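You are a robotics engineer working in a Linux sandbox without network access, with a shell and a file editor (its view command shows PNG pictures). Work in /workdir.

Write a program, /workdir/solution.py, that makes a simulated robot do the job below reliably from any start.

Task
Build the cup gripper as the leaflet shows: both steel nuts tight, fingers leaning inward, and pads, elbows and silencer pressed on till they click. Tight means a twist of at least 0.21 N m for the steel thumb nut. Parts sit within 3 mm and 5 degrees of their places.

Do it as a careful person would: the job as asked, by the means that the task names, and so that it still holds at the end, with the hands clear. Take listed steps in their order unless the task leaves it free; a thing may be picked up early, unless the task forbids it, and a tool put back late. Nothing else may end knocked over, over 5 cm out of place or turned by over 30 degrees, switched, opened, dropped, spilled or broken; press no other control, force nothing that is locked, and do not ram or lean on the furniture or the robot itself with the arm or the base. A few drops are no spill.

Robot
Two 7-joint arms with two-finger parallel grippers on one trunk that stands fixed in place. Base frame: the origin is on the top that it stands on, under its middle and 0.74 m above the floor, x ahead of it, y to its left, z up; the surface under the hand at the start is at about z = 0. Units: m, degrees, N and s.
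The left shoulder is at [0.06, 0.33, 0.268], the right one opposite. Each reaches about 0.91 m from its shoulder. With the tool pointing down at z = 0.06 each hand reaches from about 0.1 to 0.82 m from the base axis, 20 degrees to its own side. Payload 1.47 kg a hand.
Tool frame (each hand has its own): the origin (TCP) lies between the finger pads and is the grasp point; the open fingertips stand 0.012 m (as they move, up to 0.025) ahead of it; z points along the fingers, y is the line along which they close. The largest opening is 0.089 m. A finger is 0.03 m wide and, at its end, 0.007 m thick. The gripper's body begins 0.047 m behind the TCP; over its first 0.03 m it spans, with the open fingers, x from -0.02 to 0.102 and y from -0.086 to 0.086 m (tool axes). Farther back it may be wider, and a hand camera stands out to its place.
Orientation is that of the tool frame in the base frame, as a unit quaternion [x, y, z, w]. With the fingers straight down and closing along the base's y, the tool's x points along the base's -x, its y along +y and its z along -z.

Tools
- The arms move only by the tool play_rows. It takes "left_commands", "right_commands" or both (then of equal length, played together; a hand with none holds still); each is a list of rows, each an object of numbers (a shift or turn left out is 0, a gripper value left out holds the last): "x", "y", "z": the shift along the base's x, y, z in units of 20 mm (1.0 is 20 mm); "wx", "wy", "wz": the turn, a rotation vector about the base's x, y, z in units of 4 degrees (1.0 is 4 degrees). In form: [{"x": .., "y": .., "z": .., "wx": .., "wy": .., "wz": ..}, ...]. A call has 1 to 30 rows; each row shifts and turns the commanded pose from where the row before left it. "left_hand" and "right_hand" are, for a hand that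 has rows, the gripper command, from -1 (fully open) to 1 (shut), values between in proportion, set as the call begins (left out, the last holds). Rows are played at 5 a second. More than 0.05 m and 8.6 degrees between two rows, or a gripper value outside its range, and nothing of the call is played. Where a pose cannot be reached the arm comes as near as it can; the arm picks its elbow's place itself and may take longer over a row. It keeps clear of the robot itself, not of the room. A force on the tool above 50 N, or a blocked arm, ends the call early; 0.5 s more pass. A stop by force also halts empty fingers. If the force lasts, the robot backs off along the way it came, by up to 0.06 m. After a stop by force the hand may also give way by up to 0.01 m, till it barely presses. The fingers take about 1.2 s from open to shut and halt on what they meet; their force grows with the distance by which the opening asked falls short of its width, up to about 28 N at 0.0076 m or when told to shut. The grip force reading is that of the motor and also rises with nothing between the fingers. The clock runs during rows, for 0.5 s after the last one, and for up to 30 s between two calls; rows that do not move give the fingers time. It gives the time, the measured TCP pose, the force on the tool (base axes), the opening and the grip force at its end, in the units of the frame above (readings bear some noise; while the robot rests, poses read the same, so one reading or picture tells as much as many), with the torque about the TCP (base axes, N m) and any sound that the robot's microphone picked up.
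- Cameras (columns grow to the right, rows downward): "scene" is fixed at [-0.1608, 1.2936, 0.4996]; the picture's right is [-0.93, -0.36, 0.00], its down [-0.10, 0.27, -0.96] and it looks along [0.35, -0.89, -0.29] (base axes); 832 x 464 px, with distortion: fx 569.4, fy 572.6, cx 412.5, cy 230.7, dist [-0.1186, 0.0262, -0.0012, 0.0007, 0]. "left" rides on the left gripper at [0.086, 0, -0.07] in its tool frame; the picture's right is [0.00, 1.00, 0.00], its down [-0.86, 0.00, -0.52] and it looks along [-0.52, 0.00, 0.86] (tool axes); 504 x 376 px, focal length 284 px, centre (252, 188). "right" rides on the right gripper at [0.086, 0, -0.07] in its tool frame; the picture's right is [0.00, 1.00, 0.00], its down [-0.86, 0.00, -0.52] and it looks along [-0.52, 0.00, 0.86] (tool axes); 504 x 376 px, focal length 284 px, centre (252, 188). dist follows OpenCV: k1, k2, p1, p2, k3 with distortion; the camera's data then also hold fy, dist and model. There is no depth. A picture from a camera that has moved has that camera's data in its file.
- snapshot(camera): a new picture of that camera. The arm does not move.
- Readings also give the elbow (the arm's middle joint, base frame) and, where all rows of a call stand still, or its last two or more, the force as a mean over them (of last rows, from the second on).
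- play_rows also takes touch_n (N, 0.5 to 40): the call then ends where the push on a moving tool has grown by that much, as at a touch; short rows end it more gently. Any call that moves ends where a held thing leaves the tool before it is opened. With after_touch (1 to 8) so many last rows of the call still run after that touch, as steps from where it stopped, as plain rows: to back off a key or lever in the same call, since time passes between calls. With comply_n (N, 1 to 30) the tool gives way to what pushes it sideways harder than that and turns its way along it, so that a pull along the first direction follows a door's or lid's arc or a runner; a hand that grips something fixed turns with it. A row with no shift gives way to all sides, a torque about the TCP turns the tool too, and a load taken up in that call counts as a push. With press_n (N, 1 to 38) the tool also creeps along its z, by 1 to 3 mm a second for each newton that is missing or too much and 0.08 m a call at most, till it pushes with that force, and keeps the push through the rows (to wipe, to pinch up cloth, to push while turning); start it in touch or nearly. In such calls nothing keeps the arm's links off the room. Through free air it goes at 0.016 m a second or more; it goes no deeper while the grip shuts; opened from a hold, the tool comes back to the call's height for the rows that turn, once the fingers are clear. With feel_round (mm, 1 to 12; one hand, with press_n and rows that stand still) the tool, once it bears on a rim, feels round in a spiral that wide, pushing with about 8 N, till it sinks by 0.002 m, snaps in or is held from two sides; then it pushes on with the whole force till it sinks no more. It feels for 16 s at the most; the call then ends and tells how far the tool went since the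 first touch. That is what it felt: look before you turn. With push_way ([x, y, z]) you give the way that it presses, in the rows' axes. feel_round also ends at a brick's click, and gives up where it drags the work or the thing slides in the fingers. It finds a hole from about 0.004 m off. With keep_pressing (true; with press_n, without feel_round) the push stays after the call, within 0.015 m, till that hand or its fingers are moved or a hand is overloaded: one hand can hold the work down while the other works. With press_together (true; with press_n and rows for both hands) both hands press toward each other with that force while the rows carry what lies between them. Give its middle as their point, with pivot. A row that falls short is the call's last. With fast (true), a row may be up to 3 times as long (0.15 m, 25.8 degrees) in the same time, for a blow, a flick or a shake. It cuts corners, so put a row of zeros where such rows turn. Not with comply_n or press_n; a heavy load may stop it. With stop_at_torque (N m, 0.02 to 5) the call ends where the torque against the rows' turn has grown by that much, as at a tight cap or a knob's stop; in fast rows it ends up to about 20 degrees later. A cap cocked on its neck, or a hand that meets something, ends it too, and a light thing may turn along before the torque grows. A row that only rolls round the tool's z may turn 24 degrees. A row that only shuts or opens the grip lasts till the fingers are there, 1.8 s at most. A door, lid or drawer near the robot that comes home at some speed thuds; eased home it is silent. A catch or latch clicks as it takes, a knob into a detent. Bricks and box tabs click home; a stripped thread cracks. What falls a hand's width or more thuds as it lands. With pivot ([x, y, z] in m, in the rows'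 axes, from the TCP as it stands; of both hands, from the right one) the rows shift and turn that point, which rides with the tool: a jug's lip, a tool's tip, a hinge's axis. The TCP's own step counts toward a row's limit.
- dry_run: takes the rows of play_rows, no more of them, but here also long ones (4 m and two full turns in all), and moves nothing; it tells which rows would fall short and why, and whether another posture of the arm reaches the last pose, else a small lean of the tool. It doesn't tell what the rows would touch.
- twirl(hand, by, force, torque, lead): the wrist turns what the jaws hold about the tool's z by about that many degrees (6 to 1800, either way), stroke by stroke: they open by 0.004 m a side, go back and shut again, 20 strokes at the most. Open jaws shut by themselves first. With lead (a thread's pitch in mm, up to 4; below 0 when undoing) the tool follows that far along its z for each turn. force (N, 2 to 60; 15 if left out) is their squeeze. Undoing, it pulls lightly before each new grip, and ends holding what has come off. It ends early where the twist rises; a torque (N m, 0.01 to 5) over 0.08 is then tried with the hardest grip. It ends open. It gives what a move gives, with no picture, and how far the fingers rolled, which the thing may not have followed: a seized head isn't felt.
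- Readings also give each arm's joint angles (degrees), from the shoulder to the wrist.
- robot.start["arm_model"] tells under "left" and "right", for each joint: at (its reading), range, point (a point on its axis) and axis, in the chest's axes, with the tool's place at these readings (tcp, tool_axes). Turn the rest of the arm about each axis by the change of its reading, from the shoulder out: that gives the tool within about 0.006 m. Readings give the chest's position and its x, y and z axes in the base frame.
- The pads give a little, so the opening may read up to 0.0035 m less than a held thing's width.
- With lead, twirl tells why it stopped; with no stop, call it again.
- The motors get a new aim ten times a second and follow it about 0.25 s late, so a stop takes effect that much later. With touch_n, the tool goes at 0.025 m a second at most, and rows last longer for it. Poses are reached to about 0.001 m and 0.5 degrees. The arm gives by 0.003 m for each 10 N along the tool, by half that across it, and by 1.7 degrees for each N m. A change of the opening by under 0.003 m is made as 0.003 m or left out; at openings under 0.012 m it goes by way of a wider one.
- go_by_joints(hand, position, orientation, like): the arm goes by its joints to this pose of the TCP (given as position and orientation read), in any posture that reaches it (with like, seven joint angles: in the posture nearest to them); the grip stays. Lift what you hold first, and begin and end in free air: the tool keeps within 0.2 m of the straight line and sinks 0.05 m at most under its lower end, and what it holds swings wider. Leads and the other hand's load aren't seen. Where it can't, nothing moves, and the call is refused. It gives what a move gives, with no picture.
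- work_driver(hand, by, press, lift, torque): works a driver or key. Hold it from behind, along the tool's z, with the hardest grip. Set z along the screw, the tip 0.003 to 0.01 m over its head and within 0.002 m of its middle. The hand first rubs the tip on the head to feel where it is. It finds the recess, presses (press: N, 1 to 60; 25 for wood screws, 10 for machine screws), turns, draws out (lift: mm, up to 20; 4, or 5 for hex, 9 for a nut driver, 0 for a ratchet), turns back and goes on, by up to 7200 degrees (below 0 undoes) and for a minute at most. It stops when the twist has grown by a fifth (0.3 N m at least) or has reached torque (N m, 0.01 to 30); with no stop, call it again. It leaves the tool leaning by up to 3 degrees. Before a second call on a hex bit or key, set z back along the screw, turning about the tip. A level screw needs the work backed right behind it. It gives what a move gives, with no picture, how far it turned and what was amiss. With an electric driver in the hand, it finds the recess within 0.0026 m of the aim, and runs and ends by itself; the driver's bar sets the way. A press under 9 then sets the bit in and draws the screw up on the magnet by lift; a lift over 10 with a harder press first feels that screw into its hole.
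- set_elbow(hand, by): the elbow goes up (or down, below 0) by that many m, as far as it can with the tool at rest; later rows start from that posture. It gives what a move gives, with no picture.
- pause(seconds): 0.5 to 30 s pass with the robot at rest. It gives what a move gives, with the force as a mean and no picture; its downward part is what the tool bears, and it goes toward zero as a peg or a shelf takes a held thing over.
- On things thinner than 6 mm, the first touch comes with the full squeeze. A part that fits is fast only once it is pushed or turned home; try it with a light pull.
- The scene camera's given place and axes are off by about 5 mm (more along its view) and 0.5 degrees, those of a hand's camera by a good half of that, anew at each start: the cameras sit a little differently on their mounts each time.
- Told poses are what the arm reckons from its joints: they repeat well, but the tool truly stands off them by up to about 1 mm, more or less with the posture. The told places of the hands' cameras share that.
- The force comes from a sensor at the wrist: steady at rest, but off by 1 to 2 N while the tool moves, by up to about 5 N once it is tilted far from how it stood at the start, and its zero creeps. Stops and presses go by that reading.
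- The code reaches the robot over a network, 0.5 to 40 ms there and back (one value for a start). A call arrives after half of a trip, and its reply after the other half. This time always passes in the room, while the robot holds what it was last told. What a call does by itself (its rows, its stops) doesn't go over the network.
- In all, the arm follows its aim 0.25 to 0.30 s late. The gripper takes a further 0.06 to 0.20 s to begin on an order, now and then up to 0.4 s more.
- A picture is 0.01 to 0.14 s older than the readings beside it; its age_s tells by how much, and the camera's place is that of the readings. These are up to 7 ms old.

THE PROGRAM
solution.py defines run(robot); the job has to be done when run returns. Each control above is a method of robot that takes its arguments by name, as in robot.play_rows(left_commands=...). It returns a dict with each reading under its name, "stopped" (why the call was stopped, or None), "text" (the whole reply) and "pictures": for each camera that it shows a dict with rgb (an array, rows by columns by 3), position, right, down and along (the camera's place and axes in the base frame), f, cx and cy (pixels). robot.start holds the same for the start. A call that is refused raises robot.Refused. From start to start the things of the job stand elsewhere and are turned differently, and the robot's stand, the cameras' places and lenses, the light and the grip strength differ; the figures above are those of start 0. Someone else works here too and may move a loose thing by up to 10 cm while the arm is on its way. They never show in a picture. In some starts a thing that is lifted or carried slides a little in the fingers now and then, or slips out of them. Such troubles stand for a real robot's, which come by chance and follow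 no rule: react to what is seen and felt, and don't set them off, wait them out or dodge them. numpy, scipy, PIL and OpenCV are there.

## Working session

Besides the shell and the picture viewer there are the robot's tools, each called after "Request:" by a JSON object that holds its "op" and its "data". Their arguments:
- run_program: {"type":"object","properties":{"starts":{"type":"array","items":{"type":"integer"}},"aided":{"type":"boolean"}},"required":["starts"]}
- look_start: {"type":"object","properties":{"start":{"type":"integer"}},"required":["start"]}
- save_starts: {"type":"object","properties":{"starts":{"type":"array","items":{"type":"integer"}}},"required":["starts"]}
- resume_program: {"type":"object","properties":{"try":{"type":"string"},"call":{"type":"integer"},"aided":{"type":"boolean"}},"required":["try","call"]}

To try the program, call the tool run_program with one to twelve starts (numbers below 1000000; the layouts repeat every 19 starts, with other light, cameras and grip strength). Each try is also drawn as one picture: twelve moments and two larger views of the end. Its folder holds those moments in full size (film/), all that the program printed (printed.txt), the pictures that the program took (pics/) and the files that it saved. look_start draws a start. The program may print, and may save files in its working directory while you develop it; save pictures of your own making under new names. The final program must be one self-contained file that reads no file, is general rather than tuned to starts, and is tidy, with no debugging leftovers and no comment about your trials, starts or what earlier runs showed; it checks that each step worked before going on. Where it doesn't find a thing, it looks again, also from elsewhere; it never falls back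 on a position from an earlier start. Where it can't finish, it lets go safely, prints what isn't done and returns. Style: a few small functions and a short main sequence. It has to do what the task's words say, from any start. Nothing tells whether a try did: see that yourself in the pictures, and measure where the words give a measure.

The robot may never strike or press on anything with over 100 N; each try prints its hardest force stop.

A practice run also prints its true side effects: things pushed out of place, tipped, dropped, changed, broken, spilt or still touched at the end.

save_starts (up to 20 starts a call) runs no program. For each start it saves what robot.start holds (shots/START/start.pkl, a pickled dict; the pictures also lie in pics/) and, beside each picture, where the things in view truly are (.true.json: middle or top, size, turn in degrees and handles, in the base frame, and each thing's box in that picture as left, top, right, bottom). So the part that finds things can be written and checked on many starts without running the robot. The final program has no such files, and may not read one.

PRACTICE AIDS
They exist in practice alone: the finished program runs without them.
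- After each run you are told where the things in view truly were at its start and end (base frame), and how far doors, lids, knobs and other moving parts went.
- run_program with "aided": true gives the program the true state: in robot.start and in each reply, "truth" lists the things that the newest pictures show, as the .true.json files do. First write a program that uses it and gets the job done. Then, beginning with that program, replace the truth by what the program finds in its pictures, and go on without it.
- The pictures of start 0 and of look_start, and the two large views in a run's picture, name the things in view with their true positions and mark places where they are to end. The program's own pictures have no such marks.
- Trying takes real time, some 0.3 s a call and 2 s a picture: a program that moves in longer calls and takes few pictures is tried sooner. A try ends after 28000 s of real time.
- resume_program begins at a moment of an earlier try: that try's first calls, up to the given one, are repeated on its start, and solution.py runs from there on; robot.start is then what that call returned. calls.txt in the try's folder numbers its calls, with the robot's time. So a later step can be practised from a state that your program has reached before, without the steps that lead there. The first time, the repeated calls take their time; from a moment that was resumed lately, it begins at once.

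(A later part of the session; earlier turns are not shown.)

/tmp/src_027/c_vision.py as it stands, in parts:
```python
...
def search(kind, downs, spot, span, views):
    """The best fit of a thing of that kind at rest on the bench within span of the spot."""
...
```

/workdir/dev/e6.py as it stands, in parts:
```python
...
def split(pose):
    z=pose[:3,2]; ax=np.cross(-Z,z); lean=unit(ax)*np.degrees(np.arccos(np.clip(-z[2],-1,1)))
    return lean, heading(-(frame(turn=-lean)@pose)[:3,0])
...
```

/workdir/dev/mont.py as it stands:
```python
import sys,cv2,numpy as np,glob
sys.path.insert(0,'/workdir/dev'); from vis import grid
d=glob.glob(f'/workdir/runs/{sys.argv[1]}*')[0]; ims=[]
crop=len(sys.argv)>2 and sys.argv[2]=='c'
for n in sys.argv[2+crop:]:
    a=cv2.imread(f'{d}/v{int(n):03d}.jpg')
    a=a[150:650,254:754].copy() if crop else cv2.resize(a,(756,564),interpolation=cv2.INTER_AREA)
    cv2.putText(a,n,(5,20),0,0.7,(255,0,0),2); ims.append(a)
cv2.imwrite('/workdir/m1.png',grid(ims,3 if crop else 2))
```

Request:
{"op": "run_program", "data": {"starts": [54,55,56,58,59,60,61,62]}}

```text
start 54: the program ran to its end; ended at 1674 s after 806 calls; force stops 0; side effects: none; picture: runs/027_start54/film.png
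truly, at the start (base frame, m): wedge piston middle [0.187, 0.278, 0.024], turned 151.0 degrees; sliding jaw middle [0.106, 0.067, 0.021], turned -69.0 degrees; cup finger middle [0.341, -0.059, 0.038], turned -133.0 degrees; sliding jaw middle [0.103, -0.046, 0.021], turned -4.0 degrees; cup finger middle [0.253, -0.308, 0.038], turned -108.0 degrees; guide cover middle [0.392, 0.118, 0.006], turned -98.0 degrees; finger pad middle [0.337, -0.28, 0.013], turned 125.0 degrees; finger pad middle [0.555, -0.299, 0.013], turned -178.0 degrees; steel thumb nut middle [0.157, -0.208, 0.011], turned 176.0 degrees; air elbow middle [0.301, 0.287, 0.007], turned 162.0 degrees; air elbow middle [0.153, 0.159, 0.007], turned 107.0 degrees; air silencer middle [0.084, 0.216, 0.01], turned 67.0 degrees; cavity half middle [0.387, 0.437, 0.044], turned -90.0 degrees; gripper leaflet middle [0.565, 0.035, 0.133], turned -90.0 degrees; cavity half middle [0.292, 0.437, 0.044], turned -90.0 degrees; cavity half middle [0.387, 0.512, 0.044], turned 90.0 degrees
truly, at the end (base frame, m): wedge piston middle [0.256, 0.036, 0.03], turned -149.0 degrees; sliding jaw middle [0.257, -0.005, 0.045], turned -90.0 degrees; cup finger middle [0.257, -0.008, 0.092], turned -90.0 degrees; sliding jaw middle [0.257, 0.076, 0.045], turned 90.0 degrees; cup finger middle [0.257, 0.078, 0.092], turned 90.0 degrees; guide cover middle [0.257, 0.035, 0.042], turned -90.0 degrees; finger pad middle [0.257, 0.07, 0.125], turned 169.0 degrees; finger pad middle [0.257, 0.001, 0.125], turned -117.0 degrees; steel thumb nut middle [0.257, -0.065, 0.058], turned 124.0 degrees; air elbow middle [0.203, -0.013, 0.03], turned -89.0 degrees; steel thumb nut middle [0.257, 0.135, 0.058], turned 1.0 degrees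; air elbow middle [0.203, 0.083, 0.03], turned -90.0 degrees; air silencer middle [0.207, 0.035, 0.034], turned -69.0 degrees; core pin middle [0.357, 0.675, 0.072], turned -90.0 degrees; guide bush middle [0.357, 0.625, 0.05], turned -90.0 degrees; core pin middle [0.357, 0.725, 0.072], turned -90.0 degrees
left nut: the right arm fell short of its aim
left finger: the right arm fell short of its aim
The gripper is built.

start 55: the program ran to its end; ended at 1637 s after 762 calls; force stops 0; side effects: none; picture: runs/027_start55/film.png
truly, at the start (base frame, m): wedge piston middle [0.247, 0.136, 0.024], turned 133.0 degrees; sliding jaw middle [0.19, -0.284, 0.021], turned 177.0 degrees; cup finger middle [0.14, -0.074, 0.038], turned 117.0 degrees; sliding jaw middle [0.492, -0.385, 0.021], turned 37.0 degrees; cup finger middle [0.516, -0.304, 0.038], turned 78.0 degrees; guide cover middle [0.397, -0.069, 0.006], turned -82.0 degrees; finger pad middle [0.386, -0.3, 0.013], turned -32.0 degrees; steel thumb nut middle [0.311, -0.28, 0.011], turned 52.0 degrees; air elbow middle [0.168, 0.112, 0.007], turned 54.0 degrees; steel thumb nut middle [0.297, -0.199, 0.011], turned 23.0 degrees; air elbow middle [0.104, 0.044, 0.007], turned 166.0 degrees; air silencer middle [0.4, 0.249, 0.01], turned 142.0 degrees; gripper housing middle [0.288, -0.015, 0.032], turned -90.0 degrees; gripper leaflet middle [0.613, 0.01, 0.133], turned -88.0 degrees; cavity half middle [0.342, 0.387, 0.044], turned -90.0 degrees; cavity half middle [0.437, 0.387, 0.044], turned -90.0 degrees
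truly, at the end (base frame, m): wedge piston middle [0.307, -0.015, 0.03], turned 119.0 degrees; sliding jaw middle [0.307, 0.026, 0.045], turned 90.0 degrees; cup finger middle [0.307, 0.028, 0.092], turned 91.0 degrees; sliding jaw middle [0.307, -0.056, 0.045], turned -90.0 degrees; cup finger middle [0.307, -0.058, 0.092], turned -90.0 degrees; guide cover middle [0.307, -0.015, 0.042], turned -90.0 degrees; finger pad middle [0.307, -0.05, 0.125], turned 13.0 degrees; finger pad middle [0.307, 0.02, 0.125], turned -75.0 degrees; steel thumb nut middle [0.307, 0.085, 0.058], turned 77.0 degrees; air elbow middle [0.253, -0.063, 0.03], turned -90.0 degrees; steel thumb nut middle [0.307, -0.115, 0.058], turned -14.0 degrees; air elbow middle [0.253, 0.033, 0.03], turned -90.0 degrees; air silencer middle [0.257, -0.015, 0.034], turned -44.0 degrees; core pin middle [0.407, 0.625, 0.072], turned -90.0 degrees; core pin middle [0.407, 0.675, 0.072], turned -90.0 degrees; guide bush middle [0.407, 0.575, 0.05], turned -90.0 degrees
right jaw: stopped in row 3 (right hand): the held thing left the tool; the commanded pose is now the measured one
left jaw: the fingers missed the jaw
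The gripper is built.

start 56: the program ran to its end; ended at 1611 s after 721 calls; force stops 0; side effects: none; picture: runs/027_start56/film.png
truly, at the start (base frame, m): wedge piston middle [0.309, 0.317, 0.024], turned 97.0 degrees; sliding jaw middle [0.215, -0.284, 0.021], turned -60.0 degrees; cup finger middle [0.297, -0.375, 0.038], turned 40.0 degrees; sliding jaw middle [0.237, -0.143, 0.021], turned -43.0 degrees; cup finger middle [0.38, -0.193, 0.038], turned 32.0 degrees; guide cover middle [0.407, 0.0, 0.006], turned -83.0 degrees; finger pad middle [0.285, -0.219, 0.013], turned 111.0 degrees; finger pad middle [0.342, -0.267, 0.013], turned 166.0 degrees; steel thumb nut middle [0.158, -0.117, 0.011], turned 7.0 degrees; air elbow middle [0.128, 0.056, 0.007], turned 12.0 degrees; steel thumb nut middle [0.449, -0.228, 0.011], turned -54.0 degrees; air elbow middle [0.165, 0.111, 0.007], turned 128.0 degrees; air silencer middle [0.41, 0.158, 0.01], turned 57.0 degrees; cavity half middle [0.437, 0.436, 0.044], turned -90.0 degrees; gripper leaflet middle [0.586, 0.096, 0.133], turned -87.0 degrees; cavity half middle [0.342, 0.436, 0.044], turned -90.0 degrees
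truly, at the end (base frame, m): wedge piston middle [0.308, 0.035, 0.03], turned 81.0 degrees; sliding jaw middle [0.309, 0.075, 0.045], turned 89.0 degrees; cup finger middle [0.309, 0.077, 0.092], turned 89.0 degrees; sliding jaw middle [0.307, -0.006, 0.045], turned -91.0 degrees; cup finger middle [0.307, -0.009, 0.092], turned -92.0 degrees; guide cover middle [0.308, 0.034, 0.042], turned -91.0 degrees; finger pad middle [0.308, 0.069, 0.125], turned 125.0 degrees; finger pad middle [0.307, 0.0, 0.125], turned -150.0 degrees; steel thumb nut middle [0.306, -0.065, 0.058], turned -29.0 degrees; air elbow middle [0.255, 0.084, 0.03], turned -91.0 degrees; steel thumb nut middle [0.31, 0.135, 0.058], turned -18.0 degrees; air elbow middle [0.253, -0.012, 0.03], turned -91.0 degrees; air silencer middle [0.258, 0.036, 0.034], turned -39.0 degrees; cavity half middle [0.342, 0.512, 0.044], turned 90.0 degrees; sprue bush middle [0.252, 0.525, 0.015], turned -90.0 degrees; mould base middle [0.282, 0.7, 0.082], turned -90.0 degrees
right elbow: the right arm fell short of its aim
right elbow: the elbow is not where it was
The gripper is built.

start 58: the program ran to its end; ended at 1805 s after 833 calls; force stops 0; side effects: none; picture: runs/027_start58/film.png
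truly, at the start (base frame, m): wedge piston middle [0.149, 0.175, 0.024], turned 129.0 degrees; sliding jaw middle [0.218, 0.325, 0.021], turned 68.0 degrees; cup finger middle [0.436, -0.086, 0.038], turned 178.0 degrees; sliding jaw middle [0.246, -0.097, 0.021], turned -54.0 degrees; cup finger middle [0.301, -0.275, 0.038], turned -4.0 degrees; guide cover middle [0.399, 0.072, 0.006], turned 79.0 degrees; finger pad middle [0.199, -0.202, 0.013], turned 102.0 degrees; finger pad middle [0.086, 0.05, 0.013], turned -64.0 degrees; steel thumb nut middle [0.132, 0.063, 0.011], turned -178.0 degrees; air elbow middle [0.295, 0.288, 0.007], turned -176.0 degrees; steel thumb nut middle [0.353, -0.163, 0.011], turned 55.0 degrees; air elbow middle [0.418, 0.307, 0.007], turned -87.0 degrees; air silencer middle [0.366, 0.335, 0.01], turned -43.0 degrees; cavity half middle [0.437, 0.537, 0.044], turned -90.0 degrees; cavity half middle [0.342, 0.537, 0.044], turned -90.0 degrees; cavity half middle [0.437, 0.612, 0.044], turned 90.0 degrees
truly, at the end (base frame, m): wedge piston middle [0.307, 0.135, 0.03], turned -140.0 degrees; sliding jaw middle [0.307, 0.176, 0.045], turned 90.0 degrees; cup finger middle [0.307, 0.092, 0.092], turned -90.0 degrees; sliding jaw middle [0.307, 0.095, 0.045], turned -90.0 degrees; cup finger middle [0.307, 0.179, 0.092], turned 91.0 degrees; guide cover middle [0.307, 0.136, 0.042], turned 90.0 degrees; finger pad middle [0.307, 0.101, 0.125], turned 117.0 degrees; finger pad middle [0.307, 0.17, 0.125], turned -47.0 degrees; steel thumb nut middle [0.307, 0.235, 0.058], turned -152.0 degrees; air elbow middle [0.253, 0.087, 0.03], turned -90.0 degrees; steel thumb nut middle [0.306, 0.035, 0.058], turned 63.0 degrees; air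 elbow middle [0.253, 0.183, 0.03], turned -91.0 degrees; air silencer middle [0.257, 0.135, 0.034], turned -139.0 degrees; cavity half middle [0.342, 0.612, 0.044], turned 90.0 degrees; cavity half middle [0.342, 0.537, 0.044], turned -90.0 degrees; sprue bush middle [0.252, 0.625, 0.015], turned -90.0 degrees
piston: the right arm fell short of its aim
right jaw: the jaw is not where it was
right pad: the housing is not where it was
left pad: the housing is not where it was
The gripper is built.

start 59: the program ran to its end; ended at 1631 s after 773 calls; force stops 0; side effects: none; picture: runs/027_start59/film.png
truly, at the start (base frame, m): wedge piston middle [0.317, -0.025, 0.024], turned 110.0 degrees; sliding jaw middle [0.319, -0.76, 0.021], turned -14.0 degrees; cup finger middle [0.44, -0.57, 0.038], turned 93.0 degrees; sliding jaw middle [0.103, -0.55, 0.021], turned -139.0 degrees; cup finger middle [0.243, -0.573, 0.038], turned 72.0 degrees; guide cover middle [0.406, -0.255, 0.006], turned -80.0 degrees; finger pad middle [0.138, -0.671, 0.013], turned -157.0 degrees; finger pad middle [0.376, -0.626, 0.013], turned 67.0 degrees; steel thumb nut middle [0.189, -0.289, 0.011], turned -146.0 degrees; air elbow middle [0.117, -0.195, 0.007], turned -42.0 degrees; steel thumb nut middle [0.13, -0.479, 0.011], turned 18.0 degrees; air elbow middle [0.456, -0.085, 0.007], turned -97.0 degrees; air silencer middle [0.183, -0.132, 0.01], turned 100.0 degrees; cavity half middle [0.437, 0.086, 0.044], turned -90.0 degrees; cavity half middle [0.342, 0.086, 0.044], turned -90.0 degrees; cavity half middle [0.437, 0.162, 0.044], turned 90.0 degrees
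truly, at the end (base frame, m): cup finger middle [0.307, -0.358, 0.092], turned -90.0 degrees; sliding jaw middle [0.307, -0.355, 0.045], turned -90.0 degrees; cup finger middle [0.307, -0.272, 0.092], turned 90.0 degrees; guide cover middle [0.308, -0.316, 0.042], turned -90.0 degrees; finger pad middle [0.307, -0.281, 0.125], turned -96.0 degrees; finger pad middle [0.307, -0.35, 0.125], turned 97.0 degrees; steel thumb nut middle [0.307, -0.215, 0.058], turned 145.0 degrees; air elbow middle [0.253, -0.267, 0.03], turned -91.0 degrees; steel thumb nut middle [0.307, -0.415, 0.058], turned 82.0 degrees; air elbow middle [0.253, -0.363, 0.03], turned -90.0 degrees; air silencer middle [0.257, -0.315, 0.034], turned 40.0 degrees; core pin middle [0.407, 0.375, 0.072], turned -90.0 degrees; core pin middle [0.407, 0.325, 0.072], turned -90.0 degrees; mould base middle [0.282, 0.35, 0.082], turned -90.0 degrees; gripper leaflet middle [0.59, -0.452, 0.133], turned -92.0 degrees; core holder middle [0.407, 0.35, 0.012], turned -90.0 degrees
left jaw: stopped in row 3 (right hand): the held thing left the tool; the commanded pose is now the measured one
left finger: stopped in row 3 (right hand): the held thing left the tool; the commanded pose is now the measured one
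The gripper is built.

start 60: the program ran to its end; ended at 1902 s after 874 calls; force stops 0; side effects: none; picture: runs/027_start60/film.png
truly, at the start (base frame, m): wedge piston middle [0.274, 0.233, 0.024], turned 55.0 degrees; sliding jaw middle [0.152, -0.221, 0.021], turned 142.0 degrees; cup finger middle [0.271, -0.173, 0.038], turned -81.0 degrees; sliding jaw middle [0.262, -0.278, 0.021], turned 62.0 degrees; cup finger middle [0.411, -0.276, 0.038], turned -118.0 degrees; guide cover middle [0.384, 0.021, 0.006], turned 97.0 degrees; finger pad middle [0.164, -0.117, 0.013], turned -85.0 degrees; finger pad middle [0.157, -0.04, 0.013], turned -145.0 degrees; steel thumb nut middle [0.398, -0.173, 0.011], turned 113.0 degrees; air elbow middle [0.163, 0.226, 0.007], turned -72.0 degrees; steel thumb nut middle [0.168, -0.342, 0.011], turned -105.0 degrees; air elbow middle [0.155, 0.113, 0.007], turned -35.0 degrees; air silencer middle [0.39, 0.257, 0.01], turned 51.0 degrees; gripper leaflet middle [0.563, -0.131, 0.133], turned -88.0 degrees; cavity half middle [0.387, 0.436, 0.044], turned -90.0 degrees; cavity half middle [0.292, 0.436, 0.044], turned -90.0 degrees
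truly, at the end (base frame, m): wedge piston middle [0.256, 0.035, 0.03], turned 65.0 degrees; sliding jaw middle [0.256, 0.075, 0.045], turned 90.0 degrees; cup finger middle [0.256, -0.009, 0.092], turned -91.0 degrees; sliding jaw middle [0.256, -0.007, 0.045], turned -90.0 degrees; cup finger middle [0.256, 0.077, 0.092], turned 90.0 degrees; guide cover middle [0.256, 0.035, 0.042], turned 90.0 degrees; finger pad middle [0.256, -0.001, 0.125], turned -84.0 degrees; finger pad middle [0.256, 0.069, 0.125], turned -176.0 degrees; steel thumb nut middle [0.256, -0.065, 0.058], turned 82.0 degrees; air elbow middle [0.202, 0.083, 0.03], turned -90.0 degrees; steel thumb nut middle [0.256, 0.135, 0.058], turned -22.0 degrees; air elbow middle [0.202, -0.013, 0.03], turned -90.0 degrees; air silencer middle [0.206, 0.035, 0.034], turned -76.0 degrees; core pin middle [0.357, 0.675, 0.072], turned -90.0 degrees; core pin middle [0.357, 0.725, 0.072], turned -90.0 degrees; cavity half middle [0.292, 0.512, 0.044], turned 90.0 degrees
piston: the piston is not where it was
right nut: stopped in row 5 (right hand): the held thing left the tool; the commanded pose is now the measured one
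left elbow: the left arm fell short of its aim
right finger: stopped in row 7 (right hand): the held thing left the tool; the commanded pose is now the measured one
The gripper is built.

start 61: the program ran to its end; ended at 1416 s after 669 calls; force stops 0; side effects: none; picture: runs/027_start61/film.png
truly, at the start (base frame, m): wedge piston middle [0.171, 0.15, 0.024], turned -78.0 degrees; sliding jaw middle [0.267, 0.039, 0.021], turned -5.0 degrees; cup finger middle [0.379, -0.029, 0.038], turned -157.0 degrees; sliding jaw middle [0.131, -0.053, 0.021], turned 67.0 degrees; cup finger middle [0.344, 0.036, 0.038], turned -175.0 degrees; guide cover middle [0.437, 0.128, 0.006], turned -95.0 degrees; finger pad middle [0.221, -0.142, 0.013], turned -94.0 degrees; steel thumb nut middle [0.299, -0.118, 0.011], turned 108.0 degrees; air elbow middle [0.362, 0.272, 0.007], turned 78.0 degrees; steel thumb nut middle [0.44, -0.158, 0.011], turned 22.0 degrees; air elbow middle [0.481, 0.378, 0.007], turned -153.0 degrees; air silencer middle [0.179, 0.334, 0.01], turned 30.0 degrees; cavity half middle [0.437, 0.586, 0.044], turned -90.0 degrees; cavity half middle [0.342, 0.586, 0.044], turned -90.0 degrees; cavity half middle [0.437, 0.662, 0.044], turned 90.0 degrees; cavity half middle [0.342, 0.662, 0.044], turned 90.0 degrees
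truly, at the end (base frame, m): sliding jaw middle [0.307, 0.145, 0.045], turned -90.0 degrees; cup finger middle [0.307, 0.143, 0.092], turned -90.0 degrees; sliding jaw middle [0.307, 0.226, 0.045], turned 90.0 degrees; cup finger middle [0.307, 0.229, 0.092], turned 91.0 degrees; guide cover middle [0.307, 0.185, 0.042], turned -90.0 degrees; finger pad middle [0.307, 0.152, 0.125], turned -137.0 degrees; finger pad middle [0.307, 0.22, 0.125], turned 173.0 degrees; steel thumb nut middle [0.307, 0.285, 0.058], turned 116.0 degrees; air elbow middle [0.253, 0.137, 0.03], turned -90.0 degrees; steel thumb nut middle [0.307, 0.085, 0.058], turned 1.0 degrees; air elbow middle [0.253, 0.233, 0.03], turned -90.0 degrees; air silencer middle [0.257, 0.185, 0.034], turned 150.0 degrees; cavity half middle [0.342, 0.586, 0.044], turned -90.0 degrees; cavity half middle [0.342, 0.662, 0.044], turned 90.0 degrees; cavity half middle [0.437, 0.586, 0.044], turned -90.0 degrees; sprue bush middle [0.252, 0.675, 0.015], turned -90.0 degrees
left jaw: stopped in row 9 (left hand): the held thing left the tool; the commanded pose is now the measured one
The gripper is built.

start 62: the program ran to its end; ended at 1232 s after 582 calls; force stops 0; side effects: none; picture: runs/027_start62/film.png
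truly, at the start (base frame, m): wedge piston middle [0.254, 0.405, 0.024], turned -176.0 degrees; sliding jaw middle [0.268, -0.069, 0.021], turned 158.0 degrees; cup finger middle [0.169, 0.137, 0.038], turned 82.0 degrees; sliding jaw middle [0.381, 0.051, 0.021], turned -95.0 degrees; cup finger middle [0.1, 0.099, 0.038], turned 29.0 degrees; guide cover middle [0.454, 0.042, 0.006], turned 87.0 degrees; finger pad middle [0.26, -0.228, 0.013], turned -103.0 degrees; finger pad middle [0.333, -0.13, 0.013], turned 123.0 degrees; steel thumb nut middle [0.105, -0.085, 0.011], turned 144.0 degrees; air elbow middle [0.226, 0.331, 0.007], turned 106.0 degrees; steel thumb nut middle [0.142, -0.199, 0.011], turned -176.0 degrees; air elbow middle [0.27, 0.257, 0.007], turned 72.0 degrees; air silencer middle [0.307, 0.345, 0.01], turned 110.0 degrees; cavity half middle [0.437, 0.487, 0.044], turned -90.0 degrees; cavity half middle [0.342, 0.487, 0.044], turned -90.0 degrees; cavity half middle [0.437, 0.562, 0.044], turned 90.0 degrees
truly, at the end (base frame, m): wedge piston middle [0.305, 0.085, 0.03], turned 43.0 degrees; sliding jaw middle [0.305, 0.127, 0.045], turned 90.0 degrees; cup finger middle [0.305, 0.043, 0.092], turned -90.0 degrees; sliding jaw middle [0.305, 0.045, 0.045], turned -90.0 degrees; cup finger middle [0.305, 0.129, 0.092], turned 90.0 degrees; guide cover middle [0.305, 0.084, 0.042], turned 90.0 degrees; finger pad middle [0.305, 0.12, 0.125], turned -133.0 degrees; finger pad middle [0.305, 0.051, 0.125], turned 123.0 degrees; steel thumb nut middle [0.305, -0.015, 0.058], turned 151.0 degrees; air elbow middle [0.251, 0.037, 0.03], turned -90.0 degrees; steel thumb nut middle [0.305, 0.185, 0.058], turned -153.0 degrees; air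 elbow middle [0.251, 0.133, 0.03], turned -91.0 degrees; air silencer middle [0.255, 0.085, 0.034], turned -69.0 degrees; cavity half middle [0.342, 0.562, 0.044], turned 90.0 degrees; guide bush middle [0.407, 0.675, 0.05], turned -90.0 degrees; core pin middle [0.407, 0.725, 0.072], turned -90.0 degrees
The gripper is built.
```

```bash
cd /workdir; for s in 54 56 58 60; do python - $s <<'EOF'
import sys,re
L=open(f'/workdir/runs/027_start{sys.argv[1]}/log.txt').read().split('\n')
for i,l in enumerate(L):
    if 'TROUBLE' in l and 'fell short' in l and 'fell short' not in L[i-1]:
        m=[x for x in L[:i] if '] move ' in x][-1]
        print(sys.argv[1],re.sub(r' +',' ',m)[:190]); print('    ',re.sub(r' +',' ',L[i-1]).replace('out of reach, approached as far as the arm can','OOR')[:260], l.split('TROUBLE in ')[1][:9])
EOF
done
```

```text
54 [ 610.0 c265] move nut [ 226.6 -413.3 10. ] right FINAL w30 pitch 0 skew 0 cost 5.8 pick [186.3 -26.6 34.4 86.1 -0. 0. ] place [505.4 67.1 82.7 -7.3 -0. -0.1] 0s 2 dry
     [ 635.1 c278] play_rows {} pos [272.4 122.7 122.8] F [-0.6, -0.6, -0.4] open 0.0296 | right hand OOR: row 3 (row 3: joint 1 at its end (1 is at the shoulder); short by 0.018 m and 0.0 degrees) engage th
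54 [1405.9 c657] move finger [ 253.8 -309. 37.7] right FINAL w22 pitch 0 skew 0 cost 2.4 pick [ 196.7 7.4 62.8 -113.6 0. 0. ] place [450.4 64.1 118.2 26.4 -0. 0. ] 0s 2 dry
     [1424.5 c666] play_rows {'touch_n': 5} pos [ 255.4 -305. 66.9] F [-0.5, -0.3, -0.5] open 0.0372 | right hand OOR: row 2 (row 2: the arm would meet the robot's body; short by 0.004 m and 0.0 degrees) pick_up t
56 [ 830.6 c316] move elbow [164.9 110.8 7.1] right stage [158. -80.5 0. ] up=True w25 pitch 55 skew 12 cost 11.0 pick [468.6 75.8 28.1 161. 17.9 52. ] place [265.7 64.2 31. -83.4 34.8 4. ] 5s 
     [ 842.2 c320] play_rows {} pos [270.7 115.6 120.8] F [0.0, -1.2, -0.4] open 0.045 | right hand OOR: row 11 (row 11: the arm is stretched; short by 0.015 m and 4.0 degrees) pick_up t
58 [ 93.9 c52] move piston [148.6 175.5 23.6] right FINAL w12 pitch 0 skew 0 cost 2.9 pick [513.2 80.1 58. -65.6 0. 0. ] place [527. 62.1 63.3 13. -0.1 0.1] 0s 3 dry
     [ 135.0 c58] play_rows {} pos [150.9 175.1 101.4] F [0.1, 0.3, -0.1] open 0.026 | right hand OOR: row 1 (row 1: the arm would meet the other arm; short by 0.009 m and 1.0 degrees) pick_up t
60 [1298.2 c542] move elbow [162.5 226.3 7.5] left stage [352. 224. 0.] up=True w25 pitch 55 skew 0 cost 13.7 pick [141.6 -51.8 28.1 78.7 53.9 -10.8] place [317.9 -23.4 31. -55.9 29. 19.6] 2s 2
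     [1310.9 c548] play_rows {'touch_n': 5} pos [147.1 217.8 61.4] F [0.3, -0.4, 0.0] open 0.0388 | left hand OOR: row 2 (row 2: the arm would meet the robot's body; short by 0.004 m and 0.0 degrees) pick_up t
```

```bash
cd /workdir && sed -n '/===== right pad/,$p' runs/027_start58/log.txt | grep -v "play_rows\|release\|is_on\|picked" | cut -c1-150 | head -24; echo; grep -B3 "TROUBLE.*missed" runs/027_start55/log.txt | cut -c1-210
```

```text
[1388.3 c608] ===== right pad
[1399.2 c613] move pad [ 198.8 -201.4   11.8] left FINAL w22 pitch 0 skew 0 cost 2.9 pick [549.2 -75.4  32.8  29.9   0.    0. ] place [336.2 -42.8 146
[1411.8 c618]   v98 confirm pad True 0.60 [ 0.3 -0.5  0.3] [ 0. -0. -0.]
[1425.1 c627]   v99 load 0.29 [-0.  -0.  -0.1] [ 0.  -0.   0.1]
[1425.1 c627]   SEEK housing
[1425.1 c627]   v99 housing 0.26 [-0.8 -1.1 -0.3] [-0.  -0.  -0.7] z -0.2
[1425.1 c627]   seat [306.7 100.2 113.1] parent 0.43
[1442.2 c641]   SEEK housing
[1442.2 c641] TROUBLE in track_housing the housing is not where it was
[1535.5 c690]   v118 housing 0.45 [ 0.6  1.2 -0.1] [-0.  -0.2  0.5] z -0.1
[1535.5 c690] survey hous(288,135 0.45) leaf(587,144 0.66) pad(86,50 0.60)
[1546.2 c693]   SEEK housing
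[1546.2 c693]   v119 housing 0.28 [-0.5 -0.3  0. ] [ 0.   0.2 -0.4] z -0.1
[1546.2 c693]   done True right pad 0.57 [ 1.8 -1.   1.1] 
[1546.2 c693] ===== left pad
[1558.0 c698] move pad [86.2 49.6 11.7] right stage [ 170. -116.    0.] up=True w22 pitch -35 skew 0 cost 7.1 pick [383.7  85.6  36.8 -41.1  23.   26.
[1571.9 c703]   v120 confirm pad True 0.47 [0.8 1.3 0.9] [-0. -0.  0.]
[1608.0 c725] move pad [ 170. -116.   12.] left FINAL w22 pitch 0 skew 0 cost 1.1 pick [459.4 -76.1  33.   16.1   0.    0. ] place [293.5 -32.9 145.3 
[1621.3 c730]   v121 confirm pad True 0.57 [-0.4 -2.2  0.2] [ 0. -0. -0.]
[1635.0 c739]   v122 load 0.36 [-0.  -0.  -0.2] [ 0.  -0.   0.1]
[1635.0 c739]   SEEK housing
[1635.0 c739] TROUBLE in track_housing the housing is not where it was
[1635.0 c739] TROUBLE in aim the housing is not where it was
[1635.0 c739] TROUBLE in engage the housing is not where it was

[ 349.6 c171] ===== left jaw
[ 349.6 c173] move jaw [ 189.7 -284.5   20.4] right stage [ 212.5 -144.     0. ] up=True w22 pitch -35 skew 0 cost 2.6 pick [139.4  19.   44.2 -21.8  13.   32.5] place [241.6  49.2  44.1 -79.2  34.4   6.6] 1s 2
[ 359.9 c178]   v46 confirm jaw True 0.35 [-0.4  0.1 -0. ] [-0.   0.1  0.6]
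[ 370.2 c184] TROUBLE in pick_up the fingers missed the jaw
```

```bash
cd /workdir && python - <<'EOF'
import cv2,numpy as np
a=[cv2.imread(f'/workdir/runs/027_start58/v{n:03d}.jpg') for n in (99,122)]
cv2.imwrite('/workdir/m1.png',cv2.resize(np.hstack(a),None,fx=0.75,fy=0.75,interpolation=cv2.INTER_AREA))
EOF
for s in 027_start5[4-9] 027_start6* 026_start4[6-9]; do :; done; cd runs; for d in 026* 027*; do echo -n "$d: "; grep " housing 0" $d/log.txt | awk '{for(i=1;i<=NF;i++) if($i=="housing") print $(i+1)}' | sort -n | head -3 | tr '\n' ' '; done; echo; grep -A1 "v46 confirm" 027_start55/log.txt | cut -c1-100; grep -n "^18[2-4]\b" 027_start55/calls.txt | cut -c1-200
```

```text
026_start46: 0.41 0.41 0.41 026_start47: 0.43 0.46 0.53 026_start48: 0.42 0.43 0.43 026_start49: 0.39 0.49 0.53 026_start50: 0.33 0.43 0.46 026_start51: 0.42 0.43 0.44 026_start52: 0.39 0.40 0.42 026_start53: 0.30 0.41 0.42 027_start54: 0.46 0.49 0.52 027_start55: 0.47 0.48 0.49 027_start56: 0.33 0.41 0.42 027_start58: 0.26 0.28 0.45 027_start59: 0.53 0.55 0.57 027_start60: 0.48 0.48 0.49 027_start61: 0.44 0.45 0.46 027_start62: 0.26 0.33 0.41 
[ 359.9 c178]   v46 confirm jaw True 0.35 [-0.4  0.1 -0. ] [-0.   0.1  0.6]
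[ 370.2 c184] TROUBLE in pick_up the fingers missed the jaw
182:182 368.1 s play_rows
183:183 369.4 s play_rows
184:184 370.2 s play_rows
```

View /workdir/m1.png

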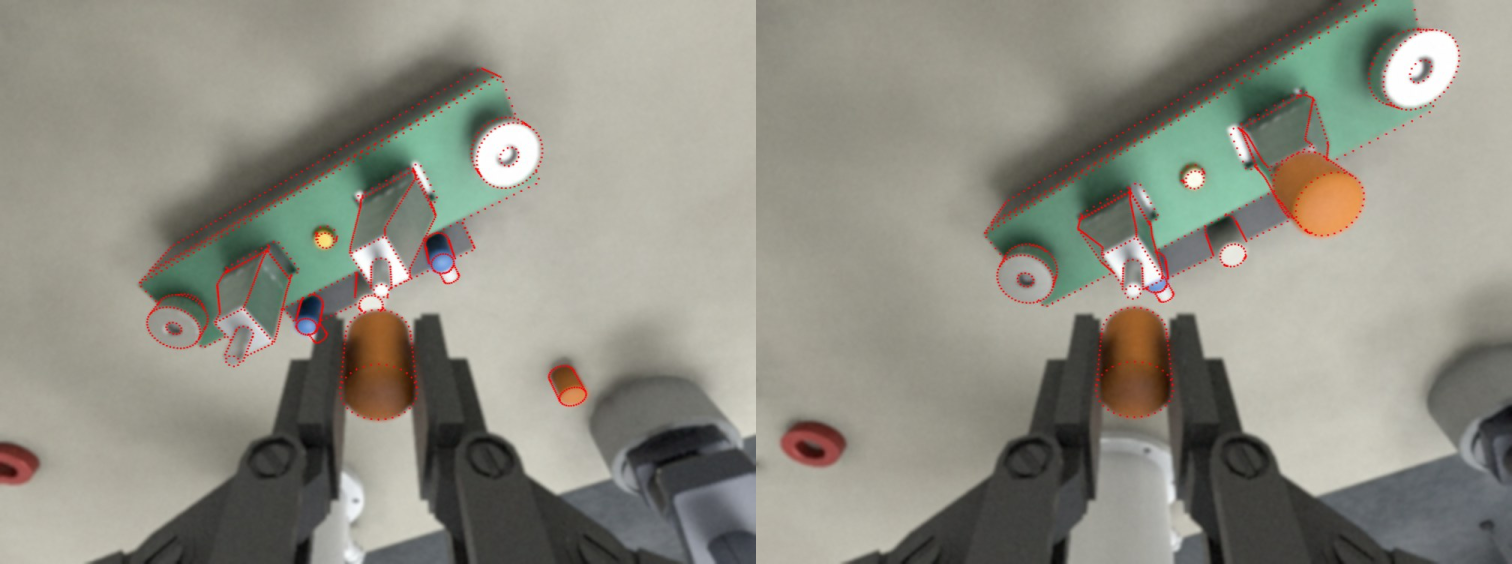

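```bash
cd /workdir && grep -A7 "TROUBLE.*missed" runs/027_start55/log.txt | cut -c1-260 | grep -v housing; grep -B9 "===== left jaw" runs/027_start55/log.txt | grep "survey" | cut -c1-300; python dev/mont.py 027_start55 46 > /dev/null; python - <<'EOF'
import cv2
a=cv2.imread('/workdir/runs/027_start55/v046.jpg'); cv2.imwrite('/workdir/m1.png',a[150:650,250:750])
EOF
```

```text
[ 370.2 c184] TROUBLE in pick_up the fingers missed the jaw
[ 463.2 c235] survey hous(288,-15 0.64) cove(397,-69 0.82) leaf(614,10 0.84) pad(386,-300 0.67) pad(121,-411 0.74) elbo(168,112 0.59) elbo(104,44 0.59) nut(297,-200 0.51) nut(310,-280 0.54) sile(400,249 0.58) fing(140,-74 0.56) fing(517,-304 0.51) jaw(202,-356
[ 463.2 c237] move jaw [ 201.6 -355.8   20.5] right stage [ 212.5 -144.     0. ] up=True w22 pitch -35 skew 0 cost 1.9 pick [146.  -10.2  44.3   9.8  -5.9  34.5] place [241.6  49.2  44.1 -79.2  34.4   6.6] 1s 2 dry
[ 500.7 c241]   v65 confirm jaw True 0.47 [-0.  -0.2  0.1] [-0.   0.1 -0.1]
[ 511.9 c248]   picked True opening 22.0 [  4 -19 -10 162  -6  72   0] elbow
[ 525.3 c255]     play_rows {'touch_n': 2} pos [ 217.4 -146.4   44.3] F [0.6, 0.3, -2.3] open 0.022 | stopped in row 2 (right hand): the force on the tool changed by as much as was asked; the commanded pose now lies on the row's line, as far along as the tool 
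[ 525.3 c255]   release [-0.2  0.4  0.7] [ 21  -5   6 160  38  52  26] elbow
```

View /workdir/m1.png

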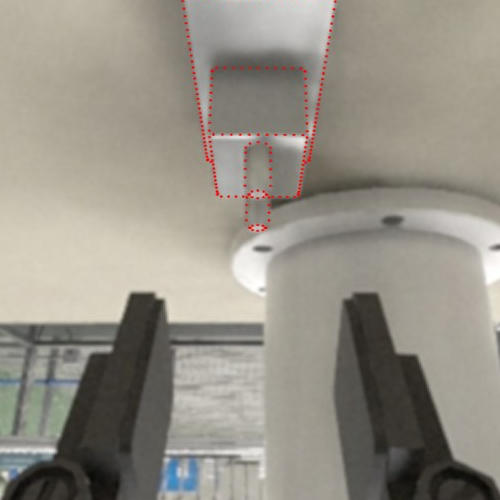

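```bash
cd /workdir && python - <<'EOF'
import glob,re,numpy as np
for f in sorted(glob.glob('runs/0*/log.txt')):
    r=int(f[5:8])
    if r<17 or r in (23,24): continue
    L=open(f).read().split('\n')
    for i,l in enumerate(L):
        if 'play_rows' in l and 'left the tool' in l:
            m=[x for x in L[:i] if '] move ' in x][-1]; p=np.array(re.search(r'move \w+ \[([^\]]*)\]',m)[1].split(),float); q=np.array(re.search(r'pos \[([^\]]*)\]',l)[1].split(),float)
            j=L.index(m); pk=[x for x in L[j:i] if 'picked' in x]
            print(f[5:17],m.split('move ')[1].split()[0],'FINAL' in m,f'dist {np.linalg.norm((p-q)[:2]):.0f} z {q[2]:.0f}',f"{float(l[1:7])-float(pk[0][1:7]):.1f}s after lift" if pk else 'in lift')
N={}
for f in glob.glob('runs/02[2567]*/log.txt'):
    for k,s,v in re.findall(r'done True (?:right |left )?(\w+) ([\d.]+) \[([^\]]*)\]',open(f).read()):
        N.setdefault(k,[]).append((float(s),np.linalg.norm(np.array(v.split(),float))))
for k,v in N.items(): v=np.array(v); print(k,len(v),'score min',np.sort(v[:,0])[:3],'off max',np.sort(v[:,1])[-3:].round(1))
EOF
```

```text
018_start0/l jaw True dist 5 z 85 in lift
018_start22/ silencer False dist 78 z 74 4.1s after lift
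021_start2/l nut True dist 225 z 118 3.0s after lift
022_start23/ jaw False dist 56 z 85 3.0s after lift
022_start30/ nut True dist 192 z 103 2.9s after lift
026_start51/ finger True dist 112 z 130 2.1s after lift
026_start52/ cover True dist 1 z 70 in lift
027_start55/ jaw True dist 4 z 86 in lift
027_start59/ jaw True dist 3 z 85 in lift
027_start59/ finger True dist 4 z 108 in lift
027_start60/ nut True dist 50 z 92 1.4s after lift
027_start60/ finger True dist 76 z 119 1.7s after lift
027_start61/ jaw False dist 131 z 89 2.2s after lift
piston 23 score min [0.25 0.28 0.3 ] off max [1.1 1.1 1.1]
jaw 46 score min [0.33 0.44 0.45] off max [2.7 2.8 2.9]
cover 23 score min [0.62 0.65 0.66] off max [1.7 1.9 2.4]
nut 45 score min [0.37 0.39 0.39] off max [1.7 1.9 2. ]
silencer 22 score min [0.52 0.58 0.58] off max [0.6 0.7 0.8]
elbow 44 score min [0.45 0.45 0.45] off max [0.9 0.9 0.9]
finger 44 score min [0.27 0.35 0.41] off max [2.7 2.9 3. ]
pad 44 score min [0.21 0.22 0.25] off max [2.7 2.7 2.8]
```

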